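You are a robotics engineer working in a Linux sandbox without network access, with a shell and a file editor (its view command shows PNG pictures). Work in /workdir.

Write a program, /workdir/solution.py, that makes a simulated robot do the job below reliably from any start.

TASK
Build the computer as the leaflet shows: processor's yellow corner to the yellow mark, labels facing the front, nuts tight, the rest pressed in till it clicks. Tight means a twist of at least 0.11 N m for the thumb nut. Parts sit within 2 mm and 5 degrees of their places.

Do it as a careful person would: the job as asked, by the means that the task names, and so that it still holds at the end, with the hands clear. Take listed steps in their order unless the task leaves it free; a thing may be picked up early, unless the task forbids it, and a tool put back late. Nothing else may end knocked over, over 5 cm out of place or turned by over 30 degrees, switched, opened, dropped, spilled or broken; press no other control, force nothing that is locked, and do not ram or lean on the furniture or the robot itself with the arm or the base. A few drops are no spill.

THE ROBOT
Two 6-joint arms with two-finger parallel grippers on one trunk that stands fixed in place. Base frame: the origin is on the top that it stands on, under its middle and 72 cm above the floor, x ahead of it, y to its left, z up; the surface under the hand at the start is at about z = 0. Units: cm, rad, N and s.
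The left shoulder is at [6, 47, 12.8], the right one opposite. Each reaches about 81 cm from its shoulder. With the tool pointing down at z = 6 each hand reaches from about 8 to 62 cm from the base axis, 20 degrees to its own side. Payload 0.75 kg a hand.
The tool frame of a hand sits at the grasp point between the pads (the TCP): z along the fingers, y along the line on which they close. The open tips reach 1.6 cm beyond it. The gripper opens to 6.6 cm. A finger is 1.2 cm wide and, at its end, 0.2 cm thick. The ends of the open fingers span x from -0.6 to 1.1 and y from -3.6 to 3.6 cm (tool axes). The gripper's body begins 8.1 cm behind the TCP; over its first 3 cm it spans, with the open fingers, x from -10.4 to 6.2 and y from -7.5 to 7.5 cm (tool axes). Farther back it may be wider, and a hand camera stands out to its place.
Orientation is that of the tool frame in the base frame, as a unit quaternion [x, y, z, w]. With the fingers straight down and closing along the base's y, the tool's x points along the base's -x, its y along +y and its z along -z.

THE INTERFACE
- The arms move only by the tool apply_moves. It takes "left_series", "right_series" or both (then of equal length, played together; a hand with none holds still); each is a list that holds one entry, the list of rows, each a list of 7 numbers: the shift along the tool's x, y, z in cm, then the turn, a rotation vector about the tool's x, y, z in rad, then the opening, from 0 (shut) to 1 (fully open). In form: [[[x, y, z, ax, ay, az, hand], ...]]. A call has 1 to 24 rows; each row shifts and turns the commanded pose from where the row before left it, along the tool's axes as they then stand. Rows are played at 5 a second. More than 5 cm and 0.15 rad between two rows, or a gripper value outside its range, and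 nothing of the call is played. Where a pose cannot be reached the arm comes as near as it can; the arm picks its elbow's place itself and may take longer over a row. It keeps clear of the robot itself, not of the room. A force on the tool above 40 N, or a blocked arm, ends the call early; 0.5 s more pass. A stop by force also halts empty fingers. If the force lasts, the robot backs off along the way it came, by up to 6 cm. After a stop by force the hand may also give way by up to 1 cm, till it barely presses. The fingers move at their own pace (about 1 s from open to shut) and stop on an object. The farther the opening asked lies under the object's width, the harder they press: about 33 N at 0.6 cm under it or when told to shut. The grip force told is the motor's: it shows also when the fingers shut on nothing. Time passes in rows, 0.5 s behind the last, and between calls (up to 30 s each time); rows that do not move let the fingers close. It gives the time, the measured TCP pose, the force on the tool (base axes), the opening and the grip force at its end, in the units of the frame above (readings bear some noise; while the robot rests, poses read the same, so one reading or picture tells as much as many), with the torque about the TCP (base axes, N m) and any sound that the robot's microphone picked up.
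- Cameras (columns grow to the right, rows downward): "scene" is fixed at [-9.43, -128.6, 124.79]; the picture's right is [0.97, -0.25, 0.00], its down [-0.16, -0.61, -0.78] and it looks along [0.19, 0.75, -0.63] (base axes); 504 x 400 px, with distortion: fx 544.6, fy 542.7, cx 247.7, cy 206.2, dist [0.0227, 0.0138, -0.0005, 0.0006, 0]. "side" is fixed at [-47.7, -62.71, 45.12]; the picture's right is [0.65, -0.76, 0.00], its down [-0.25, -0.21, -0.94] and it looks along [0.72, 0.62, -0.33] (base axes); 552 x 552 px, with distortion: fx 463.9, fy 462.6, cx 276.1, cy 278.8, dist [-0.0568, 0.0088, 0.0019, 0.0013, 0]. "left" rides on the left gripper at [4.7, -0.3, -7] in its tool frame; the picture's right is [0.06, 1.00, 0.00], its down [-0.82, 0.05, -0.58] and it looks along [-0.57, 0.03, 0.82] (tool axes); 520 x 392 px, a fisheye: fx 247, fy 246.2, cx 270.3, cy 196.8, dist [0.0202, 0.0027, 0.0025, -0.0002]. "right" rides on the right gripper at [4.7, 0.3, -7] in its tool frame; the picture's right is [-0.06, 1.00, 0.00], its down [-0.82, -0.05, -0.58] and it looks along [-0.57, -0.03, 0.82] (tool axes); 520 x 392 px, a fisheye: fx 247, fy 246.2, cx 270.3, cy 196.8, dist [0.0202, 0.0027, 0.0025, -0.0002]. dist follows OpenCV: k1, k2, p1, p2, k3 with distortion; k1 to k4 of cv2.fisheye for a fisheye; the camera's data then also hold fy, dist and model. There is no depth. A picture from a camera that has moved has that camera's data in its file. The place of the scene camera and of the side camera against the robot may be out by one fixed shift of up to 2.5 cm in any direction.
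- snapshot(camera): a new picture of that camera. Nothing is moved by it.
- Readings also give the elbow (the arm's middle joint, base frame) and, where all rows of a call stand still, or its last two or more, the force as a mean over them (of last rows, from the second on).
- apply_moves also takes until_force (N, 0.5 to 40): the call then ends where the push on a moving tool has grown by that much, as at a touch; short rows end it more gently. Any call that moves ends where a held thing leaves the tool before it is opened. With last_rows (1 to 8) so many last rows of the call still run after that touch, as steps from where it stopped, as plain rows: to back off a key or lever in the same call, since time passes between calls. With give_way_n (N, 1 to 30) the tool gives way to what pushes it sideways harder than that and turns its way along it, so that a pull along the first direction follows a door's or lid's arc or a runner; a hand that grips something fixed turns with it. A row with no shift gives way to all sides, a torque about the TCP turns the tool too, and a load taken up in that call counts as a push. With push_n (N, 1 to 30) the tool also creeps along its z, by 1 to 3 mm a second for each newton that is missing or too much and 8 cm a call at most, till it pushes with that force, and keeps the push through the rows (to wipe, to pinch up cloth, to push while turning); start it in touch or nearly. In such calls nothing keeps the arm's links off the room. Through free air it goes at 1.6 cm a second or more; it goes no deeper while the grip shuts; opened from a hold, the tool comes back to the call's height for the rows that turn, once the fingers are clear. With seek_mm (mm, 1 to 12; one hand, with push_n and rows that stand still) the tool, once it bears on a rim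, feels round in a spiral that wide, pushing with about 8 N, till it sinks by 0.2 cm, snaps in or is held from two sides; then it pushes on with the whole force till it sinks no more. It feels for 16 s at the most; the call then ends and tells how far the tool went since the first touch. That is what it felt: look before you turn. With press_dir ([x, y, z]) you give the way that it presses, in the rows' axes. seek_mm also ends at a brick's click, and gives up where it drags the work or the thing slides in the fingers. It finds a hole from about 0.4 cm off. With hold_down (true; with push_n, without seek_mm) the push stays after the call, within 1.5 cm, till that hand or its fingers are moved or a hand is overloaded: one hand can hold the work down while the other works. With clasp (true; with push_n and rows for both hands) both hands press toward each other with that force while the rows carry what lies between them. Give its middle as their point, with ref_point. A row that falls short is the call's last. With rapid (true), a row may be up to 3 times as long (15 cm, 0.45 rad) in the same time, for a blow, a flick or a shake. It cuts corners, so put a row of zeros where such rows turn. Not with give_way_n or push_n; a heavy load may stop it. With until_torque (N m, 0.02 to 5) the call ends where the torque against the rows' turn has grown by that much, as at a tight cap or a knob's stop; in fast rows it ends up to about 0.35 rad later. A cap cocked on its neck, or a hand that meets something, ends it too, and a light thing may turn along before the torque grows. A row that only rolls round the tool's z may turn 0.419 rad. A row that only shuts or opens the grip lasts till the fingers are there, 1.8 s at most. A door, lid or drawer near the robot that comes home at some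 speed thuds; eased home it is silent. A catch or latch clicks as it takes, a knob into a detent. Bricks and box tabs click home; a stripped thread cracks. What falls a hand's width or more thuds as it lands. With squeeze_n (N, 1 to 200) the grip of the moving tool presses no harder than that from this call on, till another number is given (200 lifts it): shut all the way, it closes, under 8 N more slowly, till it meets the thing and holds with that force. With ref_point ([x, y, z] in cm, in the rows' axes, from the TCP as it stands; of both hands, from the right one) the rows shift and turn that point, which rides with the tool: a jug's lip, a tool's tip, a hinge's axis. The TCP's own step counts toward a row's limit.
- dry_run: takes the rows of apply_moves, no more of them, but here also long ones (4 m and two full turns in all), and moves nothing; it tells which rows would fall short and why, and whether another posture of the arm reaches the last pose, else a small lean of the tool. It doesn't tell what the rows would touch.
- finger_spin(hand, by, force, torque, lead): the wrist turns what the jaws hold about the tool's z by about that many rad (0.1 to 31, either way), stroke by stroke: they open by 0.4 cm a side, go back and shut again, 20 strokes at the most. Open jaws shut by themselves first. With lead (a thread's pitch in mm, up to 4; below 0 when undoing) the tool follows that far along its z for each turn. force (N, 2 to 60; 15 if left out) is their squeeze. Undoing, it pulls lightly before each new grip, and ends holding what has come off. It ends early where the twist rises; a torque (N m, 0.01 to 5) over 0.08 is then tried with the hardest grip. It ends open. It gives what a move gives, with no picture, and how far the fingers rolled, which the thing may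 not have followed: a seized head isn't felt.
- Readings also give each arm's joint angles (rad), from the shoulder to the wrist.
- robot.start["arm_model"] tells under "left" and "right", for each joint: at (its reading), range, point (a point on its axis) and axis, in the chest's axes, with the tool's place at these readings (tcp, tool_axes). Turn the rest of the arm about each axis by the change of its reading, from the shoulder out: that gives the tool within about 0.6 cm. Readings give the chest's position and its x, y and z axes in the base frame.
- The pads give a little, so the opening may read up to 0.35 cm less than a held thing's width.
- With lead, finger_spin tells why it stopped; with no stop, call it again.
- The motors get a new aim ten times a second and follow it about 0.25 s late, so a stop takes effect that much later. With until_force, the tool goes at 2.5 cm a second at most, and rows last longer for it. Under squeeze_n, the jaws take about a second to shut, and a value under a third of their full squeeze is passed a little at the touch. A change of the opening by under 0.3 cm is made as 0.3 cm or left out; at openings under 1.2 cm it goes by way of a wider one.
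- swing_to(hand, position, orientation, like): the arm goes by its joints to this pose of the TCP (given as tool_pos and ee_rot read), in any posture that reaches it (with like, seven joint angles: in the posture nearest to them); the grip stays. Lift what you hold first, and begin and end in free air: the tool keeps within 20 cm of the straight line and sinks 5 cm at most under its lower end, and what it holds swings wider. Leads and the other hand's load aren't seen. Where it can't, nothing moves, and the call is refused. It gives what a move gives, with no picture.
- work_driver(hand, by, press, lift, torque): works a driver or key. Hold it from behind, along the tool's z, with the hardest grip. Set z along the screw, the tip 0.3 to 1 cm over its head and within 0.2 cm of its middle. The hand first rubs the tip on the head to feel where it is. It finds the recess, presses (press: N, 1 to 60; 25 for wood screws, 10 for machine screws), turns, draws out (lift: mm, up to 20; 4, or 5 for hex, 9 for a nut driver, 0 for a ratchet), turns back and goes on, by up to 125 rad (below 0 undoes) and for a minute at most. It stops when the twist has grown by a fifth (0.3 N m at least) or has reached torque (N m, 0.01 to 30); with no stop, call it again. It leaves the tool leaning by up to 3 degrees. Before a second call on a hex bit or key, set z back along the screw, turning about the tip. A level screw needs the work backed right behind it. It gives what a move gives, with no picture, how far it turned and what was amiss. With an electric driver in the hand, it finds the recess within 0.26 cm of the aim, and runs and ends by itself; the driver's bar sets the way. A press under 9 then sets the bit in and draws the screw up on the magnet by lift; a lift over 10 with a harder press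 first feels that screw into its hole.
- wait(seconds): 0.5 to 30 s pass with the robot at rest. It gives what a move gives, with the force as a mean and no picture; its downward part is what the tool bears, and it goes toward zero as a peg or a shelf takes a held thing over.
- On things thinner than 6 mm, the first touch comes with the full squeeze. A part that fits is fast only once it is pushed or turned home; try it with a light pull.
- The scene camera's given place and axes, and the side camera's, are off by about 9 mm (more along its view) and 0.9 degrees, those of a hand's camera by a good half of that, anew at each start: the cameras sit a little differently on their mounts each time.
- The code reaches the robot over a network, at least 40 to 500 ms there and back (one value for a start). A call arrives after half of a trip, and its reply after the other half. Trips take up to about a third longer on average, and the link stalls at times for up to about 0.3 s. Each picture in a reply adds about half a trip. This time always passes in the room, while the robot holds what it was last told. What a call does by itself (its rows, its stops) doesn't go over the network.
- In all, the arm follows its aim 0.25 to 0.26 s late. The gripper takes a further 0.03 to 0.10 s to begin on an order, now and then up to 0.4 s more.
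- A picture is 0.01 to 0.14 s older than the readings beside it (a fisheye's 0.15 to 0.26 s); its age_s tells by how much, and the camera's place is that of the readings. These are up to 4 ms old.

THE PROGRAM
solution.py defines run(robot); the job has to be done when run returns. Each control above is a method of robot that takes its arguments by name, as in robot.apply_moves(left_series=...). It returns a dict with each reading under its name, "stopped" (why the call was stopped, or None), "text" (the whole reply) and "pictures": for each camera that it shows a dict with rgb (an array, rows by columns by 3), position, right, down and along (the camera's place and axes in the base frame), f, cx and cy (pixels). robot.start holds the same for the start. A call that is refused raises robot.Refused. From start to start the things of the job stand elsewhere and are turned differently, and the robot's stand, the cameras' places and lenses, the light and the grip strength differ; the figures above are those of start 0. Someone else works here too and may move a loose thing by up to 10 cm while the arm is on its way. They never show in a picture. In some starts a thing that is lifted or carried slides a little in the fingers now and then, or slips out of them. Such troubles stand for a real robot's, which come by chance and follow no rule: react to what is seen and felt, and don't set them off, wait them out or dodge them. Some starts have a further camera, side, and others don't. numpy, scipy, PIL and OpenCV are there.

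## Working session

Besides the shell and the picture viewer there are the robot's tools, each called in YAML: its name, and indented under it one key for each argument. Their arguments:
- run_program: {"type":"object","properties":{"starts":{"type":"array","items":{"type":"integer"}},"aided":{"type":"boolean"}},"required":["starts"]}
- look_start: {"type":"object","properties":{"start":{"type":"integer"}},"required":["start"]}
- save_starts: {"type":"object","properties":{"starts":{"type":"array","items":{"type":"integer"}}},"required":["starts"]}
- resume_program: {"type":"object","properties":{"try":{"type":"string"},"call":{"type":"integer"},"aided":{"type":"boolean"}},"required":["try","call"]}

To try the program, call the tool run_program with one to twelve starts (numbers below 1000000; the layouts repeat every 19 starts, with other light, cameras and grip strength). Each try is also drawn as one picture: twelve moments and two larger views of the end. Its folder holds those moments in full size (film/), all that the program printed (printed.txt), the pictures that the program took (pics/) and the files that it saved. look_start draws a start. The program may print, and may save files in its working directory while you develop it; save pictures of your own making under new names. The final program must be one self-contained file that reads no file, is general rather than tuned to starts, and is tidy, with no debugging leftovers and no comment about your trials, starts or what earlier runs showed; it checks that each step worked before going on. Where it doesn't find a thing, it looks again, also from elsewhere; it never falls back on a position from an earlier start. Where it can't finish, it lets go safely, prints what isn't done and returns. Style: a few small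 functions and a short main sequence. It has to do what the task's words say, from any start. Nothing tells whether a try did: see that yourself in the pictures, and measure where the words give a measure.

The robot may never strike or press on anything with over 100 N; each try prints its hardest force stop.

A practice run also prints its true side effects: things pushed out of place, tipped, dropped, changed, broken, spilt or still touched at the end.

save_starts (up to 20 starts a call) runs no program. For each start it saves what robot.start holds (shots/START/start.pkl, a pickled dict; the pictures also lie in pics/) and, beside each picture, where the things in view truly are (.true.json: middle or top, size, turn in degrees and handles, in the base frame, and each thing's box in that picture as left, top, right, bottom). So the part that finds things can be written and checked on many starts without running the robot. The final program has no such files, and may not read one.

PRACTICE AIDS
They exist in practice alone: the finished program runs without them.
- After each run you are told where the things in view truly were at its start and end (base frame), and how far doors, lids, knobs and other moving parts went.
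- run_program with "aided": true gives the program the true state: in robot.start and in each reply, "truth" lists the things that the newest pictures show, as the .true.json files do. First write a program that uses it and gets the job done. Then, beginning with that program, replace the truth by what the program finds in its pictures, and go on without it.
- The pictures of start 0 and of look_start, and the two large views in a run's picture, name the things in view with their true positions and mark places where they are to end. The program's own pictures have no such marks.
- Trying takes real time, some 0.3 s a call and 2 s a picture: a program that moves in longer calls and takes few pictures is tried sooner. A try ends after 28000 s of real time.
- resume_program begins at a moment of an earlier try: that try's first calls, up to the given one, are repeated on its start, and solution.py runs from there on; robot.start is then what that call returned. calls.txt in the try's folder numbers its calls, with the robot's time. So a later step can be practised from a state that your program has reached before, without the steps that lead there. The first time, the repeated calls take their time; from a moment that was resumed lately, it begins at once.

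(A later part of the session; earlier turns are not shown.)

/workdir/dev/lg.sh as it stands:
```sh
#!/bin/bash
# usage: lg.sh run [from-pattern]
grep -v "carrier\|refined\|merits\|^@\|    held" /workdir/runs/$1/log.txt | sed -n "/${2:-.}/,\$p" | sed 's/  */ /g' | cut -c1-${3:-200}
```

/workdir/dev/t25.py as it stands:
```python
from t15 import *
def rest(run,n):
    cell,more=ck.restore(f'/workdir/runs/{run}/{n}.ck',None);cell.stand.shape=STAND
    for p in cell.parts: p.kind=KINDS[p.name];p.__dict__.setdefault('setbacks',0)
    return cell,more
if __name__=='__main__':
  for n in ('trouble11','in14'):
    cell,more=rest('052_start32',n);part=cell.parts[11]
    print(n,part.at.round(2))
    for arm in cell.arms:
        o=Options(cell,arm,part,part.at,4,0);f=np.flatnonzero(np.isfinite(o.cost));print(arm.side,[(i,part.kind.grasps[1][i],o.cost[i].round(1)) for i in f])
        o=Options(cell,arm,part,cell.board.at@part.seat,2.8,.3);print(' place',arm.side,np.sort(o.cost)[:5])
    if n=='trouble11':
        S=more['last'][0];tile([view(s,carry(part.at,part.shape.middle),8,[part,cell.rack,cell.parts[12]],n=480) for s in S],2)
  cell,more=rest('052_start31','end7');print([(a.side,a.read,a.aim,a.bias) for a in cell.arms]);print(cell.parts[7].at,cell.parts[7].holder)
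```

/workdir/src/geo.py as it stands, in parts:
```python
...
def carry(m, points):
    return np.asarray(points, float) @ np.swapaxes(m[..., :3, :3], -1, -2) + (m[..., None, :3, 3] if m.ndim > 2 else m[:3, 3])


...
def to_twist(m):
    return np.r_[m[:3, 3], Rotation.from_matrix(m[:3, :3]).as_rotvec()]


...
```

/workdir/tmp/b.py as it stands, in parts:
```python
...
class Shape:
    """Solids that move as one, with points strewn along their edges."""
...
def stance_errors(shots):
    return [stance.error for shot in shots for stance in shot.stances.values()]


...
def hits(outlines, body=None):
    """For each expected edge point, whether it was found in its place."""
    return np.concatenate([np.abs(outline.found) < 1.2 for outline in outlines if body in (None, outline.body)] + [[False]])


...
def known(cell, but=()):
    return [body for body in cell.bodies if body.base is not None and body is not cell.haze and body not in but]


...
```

```bash
cd /workdir; for s in 63 79; do echo == $s; dev/lg.sh 059_start$s "^memory" 330 | head -12; done; echo; grep -h "##\|POP\|!!" runs/059_*/log.txt | cut -c1-260; echo; dev/lg.sh 059_start80 "^network" 330 | head -9
```

```text
== 63
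memory stick l 0.0 tilt 0 
 lined 3 [ 0.01 -0.06 0. ] [-0.1 0.1 0.2]
 entered [0.06 0.08 1.07] 0N [0.05 0.07 1.04] 4N [0.05 0.03 0.95] 8N [-0.01 0.02 0.58] 8N [-0.01 0.02 0.55] 12N [0.01 0.01 0.45] 12N [0.01 0.02 0.4 ] 16N [-0.06 0.04 0. ] CLICK 
memory stick l 0.4 tilt 0 
 lined 1 [ 0.05 -0.03 -0.04] [-0.1 -0.7 -0.1]
 entered [ 0.09 -0.06 1.18] 0N [ 0.06 -0.02 1.08] 0N [ 0.02 -0.1 1.12] 4N [-0. 0.03 0.79] 4N [-0.04 0.03 0.65] 4N [-0.04 0.03 0.64] 8N [-0.02 0.03 0.54] 8N [-0.01 0.05 0.4 ] 8N [0.02 0.04 0.39] 12N [0.04 0.06 0.09] CLICK 
network card lrl 14.8 tilt 10 
 lined 2 [ 0.05 -0.04 0.1 ] [-0.2 -0.2 -0.1]
 entered [-0.04 0.02 0.64] 0N [-0.05 0.02 0.64] 4N [-0.05 -0. 0.64] 8N [-0.05 -0.02 0.64] 12N [ 0.01 -0.07 0.1 ] CLICK 
graphics card l 0.4 tilt 0 
 blocked [0.14 0.16 0.26] [ 0. -0.03 0.26] None
 lined 3 [0.04 0.02 0.08] [-0.1 -0.1 0.1]
== 79
memory stick l 0.0 tilt 0 
 lined 2 [ 0.02 -0.06 0.06] [-0.8 -0.1 -0.1]
 entered [ 0.1 -0.22 1.22] entered [0.08 0.04 1.11] 0N [0.09 0.04 1.06] 4N [0.05 0.05 0.91] 4N [0.02 0.02 0.74] 4N [0.02 0.02 0.69] 8N [0.03 0.05 0.57] 8N [0.03 0.05 0.56] 12N [0.04 0.04 0.44] 12N [0.03 0. 0.19] CLICK 
memory stick l 0.5 tilt 0 
 lined 2 [0.05 0.01 0.13] [0.6 0.1 0.2]
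 entered [-0.05 -0.11 1.14] 0N [0.05 0.07 1.03] 0N [0.06 0.04 1.05] 4N [0.07 0.04 0.99] 8N [0.04 0.01 0.72] 8N [ 0.05 -0.01 0.69] 12N [ 0.05 -0.07 0.53] 12N [ 0.04 -0.07 0.52] 16N [ 0.01 -0.1 0.4 ] 16N [ 0.01 -0.09 0.4 ] 20N [ 0.01 -0.09 0.4 ] 24N [ 0. -0.1 0.39] 28N [-0.05 -0.06 0. ] CLICK 
network card lrl 28.0 tilt 0 
 straddle 0.05 [-0.08 -0.01 0.37] 0N [-0.07 0.03 0.46] 0N [-0.06 0.02 0.29] 0N [ 0.01 -0.02 0.24] 4N [ 0.01 -0.02 0.23] 
 lined 2 [ 0. -0.04 -0.01] [ 0. 0.1 -0.1]
 entered [-0.04 -0.05 0.48] 0N [-0.05 -0.05 0.35] 0N [-0.04 -0.05 0.3 ] 4N [-0.04 -0.03 0.24] 8N [-0.03 -0.05 0.23] 12N [-0.05 -0.1 0.13] CLICK 
graphics card l 0.0 tilt 0 
 lined 4 [-0.04 -0.06 -0.07] [-0.2 0.1 -0.3]

!! the heat sink has slid in the fingers ['', '']
!! the fan is not where it was ['', '']
!! the thumb nut has slid in the fingers ['', '']
!! the thumb nut did not go in ['', '']
    POP
!! no free way for the left arm ['', '']
    entered [ 0.11 -0.11  0.32]  0N [ 0.08 -0.15  0.35]    4N [ 0.07 -0.15  0.34]    8N [ 0.07 -0.13  0.32]    12N [ 0.03 -0.11  0.27]    16N [ 0.02 -0.11  0.26]    20N [ 0.03 -0.09  0.15]    20N [ 0.03 -0.08  0.15]    24N [ 0.02 -0.08  0.14]    28N [ 0.02 -0.
  0N [-0.06 -0.16  0.2 ]    4N [-0.05 -0.16  0.19]    8N [-0.05 -0.16  0.19]    12N [-0.08 -0.11  0.19]    16N [-0.07 -0.1   0.18]    20N [-0.07 -0.09  0.17]    24N [-0.07 -0.08  0.18]    28N [-0.06 -0.1   0.18]      ## ['stopped in row 2 (left hand): the forc
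  0N [ 0.12 -0.02  0.25]    4N [ 0.11 -0.02  0.23]    8N [0.09 0.01 0.2 ]    12N [0.08 0.01 0.21]    16N [0.09 0.01 0.21]    20N [ 0.09 -0.    0.2 ]    24N [ 0.09 -0.    0.2 ]      ## ['stopped in row 2 (left hand): the force on the tool passed its limit at 40
    ## off right [-0.72  0.53  0.84] [  0.31 -11.5    5.96  16.59  -8.18   1.75]
!! the network card did not go in ['', '']

network card lrl 14.9 tilt 0 
 slid? False 57 369 323 395 [-0.12 0.43 -0.01 -0.01 0. -0.06]
 ## off right [-0.72 0.53 0.84] [ 0.31 -11.5 5.96 16.59 -8.18 1.75]
 lined 1 [ 0.05 -0.01 0.01] [-0. -0.1 0.1]
 entered [-0.12 -0.08 0.77] entered [-0.03 -0.14 0.78] 0N [-0.03 -0.12 0.79] 4N [-0.03 -0.11 0.79] 8N [-0.05 -0.1 0.76] 12N [-0.04 -0.08 0.75] 16N [-0.03 -0.09 0.74] 20N [ 0.06 -0.05 0.71] 24N [ 0.12 -0.08 0.68] 28N [ 0.13 -0.06 0.67] 32N [ 0.13 -0.05 0.67] 
 after [-0.03 -0.12 0.75 -0.6 2.26 -0.11]
!! the network card did not go in ['', '']
network card l 0.0 tilt 4 
 lined 2 [-0.02 -0.04 -0.05] [-0.1 0.1 -0.1]
```

```bash
cd /workdir; sed -n '/@in7/,/@in8/p' runs/059_start79/log.txt | sed 's/  */ /g' | cut -c1-640; echo; sed -n '/@in7/,/@in8/p' runs/059_start77/log.txt | sed 's/  */ /g' | cut -c1-540; echo; sed -n '/@in1 /,/@in3/p' runs/059_start63/log.txt | sed 's/  */ /g' | cut -c1-240|tail -22; grep -B8 "nut has slid" runs/059_start77/log.txt | sed 's/  */ /g' | cut -c1-200
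```

```text
@in7 984
 merits [581, 579]
 refined ['121/123', '122/123']
fan r 1.6 tilt 10 
 refined ['119/122', '126/127', '151/152']
 straddle 0.44 [ 0.06 -0. -0.09] held 133 143 [ 0. -0.11 0.42] [ 0.71 -0.01 0.21]
 carrier board 686 0.68
 lined 1 [-0.04 0.04 0.12] [-0.1 -0.2 -0.2]
@over8 1027
 entered [ 0.11 -0.11 0.32] 0N [ 0.08 -0.15 0.35] 4N [ 0.07 -0.15 0.34] 8N [ 0.07 -0.13 0.32] 12N [ 0.03 -0.11 0.27] 16N [ 0.02 -0.11 0.26] 20N [ 0.03 -0.09 0.15] 20N [ 0.03 -0.08 0.15] 24N [ 0.02 -0.08 0.14] 28N [ 0.02 -0.08 0.13] ## ['stopped in row 2 (right hand): the force on the tool passed its limit at 40 N (the readings are from after the stop); the commanded pose is now the measured one'] [35. 3.43 7.92] [1.04 0.79 0.84 0.06 1.33 2.64]
 32N [ 0.04 -0.1 0.17] stopped in row 2 (right hand): the force on the tool passed its limit at 40 N (the readings are from after the stop); the commanded pose is now the measured one
@let8 1041
 carrier board 541 0.73
 0N [-0.06 -0.16 0.2 ] 4N [-0.05 -0.16 0.19] 8N [-0.05 -0.16 0.19] 12N [-0.08 -0.11 0.19] 16N [-0.07 -0.1 0.18] 20N [-0.07 -0.09 0.17] 24N [-0.07 -0.08 0.18] 28N [-0.06 -0.1 0.18] ## ['stopped in row 2 (left hand): the force on the tool passed its limit at 44 N (the readings are from after the stop); the commanded pose is now the measured one'] [34.91 4.37 9.15] [-0.99 0.6 1.14 0.05 1.39 -2.52]
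 32N [-0.06 -0.12 0.23] stopped in row 2 (left hand): the force on the tool passed its limit at 44 N (the readings are from after the stop); the commanded pose is now the measured one
 refined ['35/46', '22/35']
 seen [0.09 0.25 2.47]
 carrier board 546 0.69
 0N [ 0.12 -0.02 0.25] 4N [ 0.11 -0.02 0.23] 8N [0.09 0.01 0.2 ] 12N [0.08 0.01 0.21] 16N [0.09 0.01 0.21] 20N [ 0.09 -0. 0.2 ] 24N [ 0.09 -0. 0.2 ] ## ['stopped in row 2 (left hand): the force on the tool passed its limit at 40 N (the readings are from after the stop); the commanded pose is now the measured one'] [35.12 4.43 9.15] [-0.98 0.61 1.13 0.05 1.4 -2.52]
 28N [ 0.09 -0.01 0.25] stopped in row 2 (left hand): the force on the tool passed its limit at 40 N (the readings are from after the stop); the commanded pose is now the measured one
 refined ['18/31', '28/33']
 seen [0.08 0.25 3.67]
fan l 0.0 tilt 0 
 refined ['13/27', '30/34', '42/44']
 straddle 4.43 [-0.04 0.03 -0.02] held 54 59 [-0.01 -0.08 0.53] [-1.64 0.04 -0.17]
 carrier board 799 0.73
 lined 2 [-0.03 0.05 -0.16] [0.2 0.2 0.3]
@over8b 1124
 entered [-0.02 0.05 0.19] 0N [-0.02 0.05 0.18] 4N [-0.02 0.06 0.14] 8N [-0.02 0.05 0.15] 12N [-0.03 0.07 0.01] CLICK 
@let8b 1132
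@in8 1132

@in7 1039
 merits [585, 592]
 refined ['126/128', '123/124']
fan r 2.3 tilt 10 
 refined ['122/124', '118/119', '111/119']
 straddle 0.56 [ 0. -0. -0.16] held 139 141 [ 0.01 -0.08 0.36] [0.32 0.14 0.09]
 carrier board 816 0.64
 lined 1 [ 0.03 -0.05 0.08] [ 0.1 -0.3 0.1]
@over8 1077
 entered [-0.03 -0.01 0.21] 0N [-0.05 -0.03 0.24] 4N [-0.04 -0.02 0.21] 8N [-0.04 -0.02 0.2 ] 12N [-0.05 -0.03 0.18] 16N [-0.06 -0.06 0.18] 20N [-0.03 -0.05 0.1 ] CLICK 
 POP
@let8 1087
!! no free way for the left arm ['', '']
@trouble8 1087
 refined ['6/9', '31/44']
 seen [0.21 0.12 1.41]
 carrier board 532 0.74
 0N [-0.12 -0.12 0.15] 0N [-0.13 -0.11 0.15] 4N [-0.14 -0.08 0.08] 8N [-0.09 -0.11 0.06] 12N [-0.09 -0.11 0.03] 16N [-0.12 -0.1 0.05] 20N [-0.13 -0.06 -0.05] CLICK 
@in8 1112

 refined ['137/188', '102/149']
heat sink r 1.4 tilt 20 
 refined ['139/189', '101/149', '202/206']
 straddle 1.68 [0.07 0.03 0.04] slid? True 35 164 164 176 [ 0.01 0.42 0.2 0.16 -0.01 -0.01]
 held 164 176 [ 0.01 -0.23 2.02] [-11.44 0.09 0.13]
!! the heat sink has slid in the fingers ['', '']
@trouble3 337
 slid? True 45 323 207 337 [ 0.02 0.54 0.49 0.31 -0.01 0. ]
 held 207 337 [ 0.01 -0.26 2.15] [-29.07 0.44 0.29]
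heat sink r 15.5 tilt 49 relay
 refined ['189/216', '147/189']
heat sink r 0.2 tilt 10 
 refined ['174/180', '149/186', '305/368']
 straddle 1.69 [ 0.02 0.03 -0.03] held 203 277 [-0.01 0.12 1.84] [-0.31 0.06 0.1 ]
 carrier board 432 0.64
 lined 2 [-0.05 -0.03 0. ] [ 0.1 -0. 0.1]
@over3 387
 entered [-0.09 -0.04 0.69] 0N [0.06 0.11 0.69] 4N [-0.05 -0.02 0.09] 4N [ 0.01 0.05 -0.05] 4N [ 0.01 0.05 -0.05] 
@let3 395
 refined ['89/140', '137/232']
 seen [ 0.1 -0.1 0.48]
@in3 402
 merits [26, 29, 12]
 refined ['33/48', '44/67']
thumb nut r 1.4 tilt 20 
 refined ['33/48', '44/67', '43/63']
 straddle 2.64 [-0.01 -0.07 0.02] carrier tray 72 0.88
 held 30 59 [-0.01 0.14 2.85] [-0.2 0. -0. ]
 slid? True 16 41 33 44 [-0.03 0.72 0.27 0.31 0. 0. ]
 carrier board 624 0.73
!! the thumb nut has slid in the fingers ['', '']
```

```bash
cd /workdir/dev; cat t33.py; python t33.py "fan" | tail -40
```

```text
import re,glob,sys,numpy as np
name=sys.argv[1]
for f in sorted(glob.glob('/workdir/runs/0[345]*/log.txt')):
    on=False;out=[]
    for l in open(f):
        if re.match(r'^[a-z ]+ [lr]+ [\d.]+ tilt',l): on=l.startswith(name);on and out.append('\n   '+l.strip()[len(name):])
        if not on: continue
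        if 'N [' in l:
            m=re.findall(r'(\d+)N \[([^\]]*)\]',l);v=np.array([x[1].split() for x in m],float);F=[int(x[0]) for x in m]
            last={f:z for f,z in zip(F,v[:,2])}
            out.append(('hand ' if 'entered' in l else 'TIPS ')+f"xy({v[-1,0]:.2f},{v[-1,1]:.2f}) "+' '.join(f"{z*100:.0f}" for f,z in last.items())+(' CLICK%d'%F[-1] if 'CLICK' in l else ' -'))
        elif l.strip().startswith(('after','seen','!!')): out.append(re.sub(r'\s+',' ',l.strip())[:48])
    if out: print(f.split('/')[-2],' | '.join(out))
051_start28 
    r 2.5 tilt 10 | hand xy(-0.06,0.09) 32 15 16 14 15 2 CLICK20
052_start30 
    l 2.4 tilt 10 | hand xy(0.03,0.03) 15 13 13 11 3 CLICK16
052_start32 
    r 1.6 tilt 10 | hand xy(-0.08,0.01) 20 18 15 13 13 3 CLICK20
053_start37 
    r 2.4 tilt 10 | hand xy(0.04,0.05) 70 17 14 15 13 12 12 8 CLICK28
053_start47 
    r 2.6 tilt 10 | hand xy(0.06,0.07) 24 19 20 18 16 7 CLICK20
054_start52 
    r 2.8 tilt 10 | hand xy(0.09,0.06) 17 14 12 9 9 2 CLICK20
054_start54 
    r 2.2 tilt 10 | hand xy(0.04,0.09) 77 20 20 18 18 17 8 CLICK24
054_start55 
    r 1.7 tilt 10 | hand xy(-0.02,0.04) 20 20 19 20 21 18 12 11 - | TIPS xy(0.01,-0.10) 11 12 11 9 8 -2 CLICK20
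054_start57 
    r 1.1 tilt 10 | hand xy(-0.01,-0.01) 53 18 16 15 14 12 2 CLICK24
055_start65 
    r 2.4 tilt 10 | hand xy(0.14,-0.06) 47 44 45 42 41 41 40 39 38 - | TIPS xy(0.19,0.03) 26 24 24 23 19 18 18 16 15 - | seen [0.33 0.39 2.83] | TIPS xy(0.18,0.18) 25 26 25 24 23 22 21 19 16 - | seen [0.3 0.26 3.36] | 
    l 0.0 tilt 0 | hand xy(-0.04,-0.08) 28 27 26 25 17 16 15 15 14 - | TIPS xy(-0.06,-0.15) 21 19 15 14 13 12 11 11 10 - | seen [0.06 0.25 1.28] | TIPS xy(0.01,-0.08) 15 6 4 3 2 -5 CLICK20
055_start70 
    r 1.7 tilt 10 | hand xy(-0.02,-0.05) 26 25 23 20 17 16 15 14 14 - | TIPS xy(-0.06,-0.03) 24 26 3 -6 CLICK12
055_start74 
    r 1.7 tilt 10 | hand xy(0.08,0.07) 59 20 20 19 19 7 CLICK20
057_start78 
    l 0.0 tilt 0 | hand xy(-0.05,-0.01) 28 14 12 11 10 1 CLICK20
058_start78 
    r 6.6 tilt 76 relay | 
    l 0.0 tilt 0 | hand xy(0.05,-0.04) 16 16 13 11 1 CLICK16
059_start63 
    r 0.0 tilt 0 | !! the fan is not where it was ['', ''] | 
    r 0.0 tilt 0 | hand xy(0.03,0.11) 19 20 20 19 7 CLICK16
059_start77 
    r 2.3 tilt 10 | hand xy(-0.03,-0.05) 24 21 20 18 18 10 CLICK20 | !! no free way for the left arm ['', ''] | seen [0.21 0.12 1.41] | TIPS xy(-0.13,-0.06) 15 8 6 3 5 -5 CLICK20
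059_start79 
    r 1.6 tilt 10 | hand xy(0.02,-0.08) 35 34 32 27 26 15 14 13 - | TIPS xy(0.04,-0.10) 17 - | TIPS xy(-0.06,-0.10) 20 19 19 19 18 17 18 18 - | TIPS xy(-0.06,-0.12) 23 - | seen [0.09 0.25 2.47] | TIPS xy(0.09,-0.00) 25 23 20 21 21 20 20 - | TIPS xy(0.09,-0.01) 25 - | seen [0.08 0.25 3.67] | 
    l 0.0 tilt 0 | hand xy(-0.03,0.07) 18 14 15 1 CLICK12
059_start80 
    r 1.7 tilt 10 | hand xy(0.06,0.08) 11 11 9 8 7 5 -3 CLICK24
```

```bash
cd /workdir/dev; cat > t41.py <<'E'
from t25 import *
def sink_off(run,n):
    cell,more=rest(run,n);shots=more['last'][0];sink=cell.parts[3]
    S=cell.board.shape.solids;nb=len(BOARD.solids);ns=len(SINK.solids)
    i=[j for j in range(nb,len(S)) if abs(np.ptp(S[j].points[:,2])-2.62)<.01 and np.ptp(S[j].points[:,0])>5][0]-1
    cell.board.shape=Shape(*S[:i],*S[i+ns:])
    sink.put(cell.board.at@sink.seat,.2,.2,.05,.004,.004,.03,pivot=carry(cell.board.at,sink.seat[:3,3]))
    cell.board.put(cell.board.at,0.2,0.2,1e-3,1e-4,1e-4,0.01)
    o=fit(shots,known(cell),[sink,cell.board],[sink.error,cell.board.error]+stance_errors(shots),(6,4,3,2),lambda b:2.5 if b is sink else 5)
    v=to_twist(inv(cell.board.at@sink.seat)@sink.at);f=hits(o,sink)
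    return f"({v[0]:5.2f},{v[1]:5.2f},{v[2]:5.2f},{np.degrees(v[5]):4.1f}) {f.sum()}/{len(f)}"
for run in sys.argv[1:]:
    try: print(run,*[n+' '+sink_off(run,n) for n in ('in3','over7','over8')])
    except Exception as e: print(run,repr(e))
E
python t41.py 053_start37 053_start47 054_start52 054_start54 054_start55 054_start57 055_start65 055_start70 055_start74 059_start63 059_start77 059_start79 059_start80
```

```text
053_start37 in3 ( 0.03, 0.07,-0.05, 0.3) 274/471 over7 ( 0.09, 0.04,-0.02, 0.2) 153/216 over8 ( 0.14, 0.05, 0.05, 0.5) 104/174
053_start47 in3 (-0.00, 0.11,-0.03, 0.3) 254/424 over7 ( 0.13, 0.02, 0.04, 0.9) 134/200 over8 ( 0.05, 0.05, 0.02, 0.3) 101/134
054_start52 in3 ( 0.08, 0.13,-0.03,-0.2) 240/373 over7 ( 0.15, 0.05,-0.03, 0.8) 78/101 over8 ( 0.07,-0.08, 0.02, 0.2) 93/230
054_start54 in3 ( 0.06, 0.06,-0.06, 0.3) 298/416 over7 ( 0.12, 0.00,-0.02, 1.1) 123/169 over8 ( 0.10, 0.05, 0.03, 0.0) 99/199
054_start55 in3 (-0.06, 0.00, 0.00, 0.1) 229/393 over7 ( 0.03,-0.00,-0.06, 0.5) 200/297 over8 (-0.01,-0.04, 0.03, 0.3) 122/258
054_start57 in3 (-0.02,-0.07, 0.01,-0.5) 213/312 over7 (-0.02,-0.06,-0.03,-0.2) 80/148 over8 ( 0.01,-0.04,-0.03,-0.2) 114/193
055_start65 in3 (-0.10,-0.09,-0.05,-0.2) 268/353 over7 (-0.11, 0.01, 0.02, 0.2) 116/187 over8 (-0.05, 0.03, 0.01, 0.3) 99/141
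055_start70 in3 ( 0.01, 0.07, 0.02,-0.3) 255/432 over7 (-0.02, 0.09, 0.02, 0.0) 86/182 over8 (-0.01, 0.06, 0.04,-0.3) 99/135
055_start74 in3 ( 0.03, 0.06, 0.02, 0.3) 224/426 over7 ( 0.05, 0.05,-0.05, 0.4) 154/221 over8 ( 0.08, 0.01,-0.00, 0.2) 89/209
059_start63 in3 (-0.01, 0.09,-0.06, 0.1) 248/411 over7 ( 0.00, 0.01, 0.07, 0.7) 124/228 over8 ( 0.03, 0.02, 0.05, 0.5) 105/183
059_start77 in3 (-0.10,-0.11,-0.01, 0.2) 264/426 over7 ( 0.02,-0.06,-0.06, 0.2) 201/287 over8 (-0.06,-0.11, 0.03,-0.0) 102/229
059_start79 in3 (-0.05, 0.08,-0.02, 0.1) 277/460 over7 ( 0.06, 0.11,-0.03, 0.2) 238/284 over8 ( 0.00, 0.06, 0.02,-0.2) 80/124
059_start80 in3 ( 0.03, 0.00,-0.02,-0.1) 260/419 over7 ( 0.07, 0.02,-0.01, 0.1) 162/301 over8 ( 0.05, 0.02, 0.01, 0.1) 77/183
```

```bash
cd /workdir; ls; ls dev src; wc -l src/*.py
```

```text
dev
exp.py
mont.py
pics
runs
shots
solution.py
src
start0
summ.py
tmp
dev:
__pycache__
an.py
base0.py
build.py
c1.py
c2.py
cal3.pkl
cam0.py
chk.py
ck.py
cm.py
collect.py
e.py
ex.py
fake.py
fitk.py
fr.py
fr2.py
fr3.py
fr4.py
fr5.py
fr6.py
fr7.py
g1.py
g10.py
g11.py
g12.py
g13.py
g14.py
g2.py
g3.py
g4.py
g5.py
g6.py
g7.py
g8.py
g9.py
hook.py
k1.py
k2.py
k3.py
kin0.py
lab.py
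lg.py
lg.sh
lj.py
log.txt
o2.py
ortho.py
pj.py
sfm.py
st.py
sub.py
t1.py
t10.py
t11.py
t12.py
t13.py
t14.py
t15.py
t16.py
t17.py
t18.py
t19.py
t2.py
t20.py
t21.py
t22.py
t23.py
t24.py
t25.py
t26.py
t27.py
t3.py
t30.py
t31.py
t32.py
t33.py
t34.py
t35.py
t36.py
t37.py
t38.py
t39.py
t4.py
t40.py
t41.py
t5.py
t6.py
t7.py
t8.py
t9.py
texts.py
tw.py
v1.py
v10.py
v2.py
v3.py
v5.py
v6.py
v7.py
v8.py
v9.py
whole.py

src:
__pycache__
arm.py
cell.py
finder.py
geo.py
head.txt
model.py
parts.py
plan.py
search.py
solid.py
space.py
survey.py
vision.py
work.py
world.py
   214 src/arm.py
   156 src/cell.py
   261 src/finder.py
    84 src/geo.py
    55 src/model.py
    92 src/parts.py
   162 src/plan.py
   126 src/search.py
   119 src/solid.py
    57 src/space.py
    88 src/survey.py
   154 src/vision.py
   501 src/work.py
    93 src/world.py
  2162 total
```

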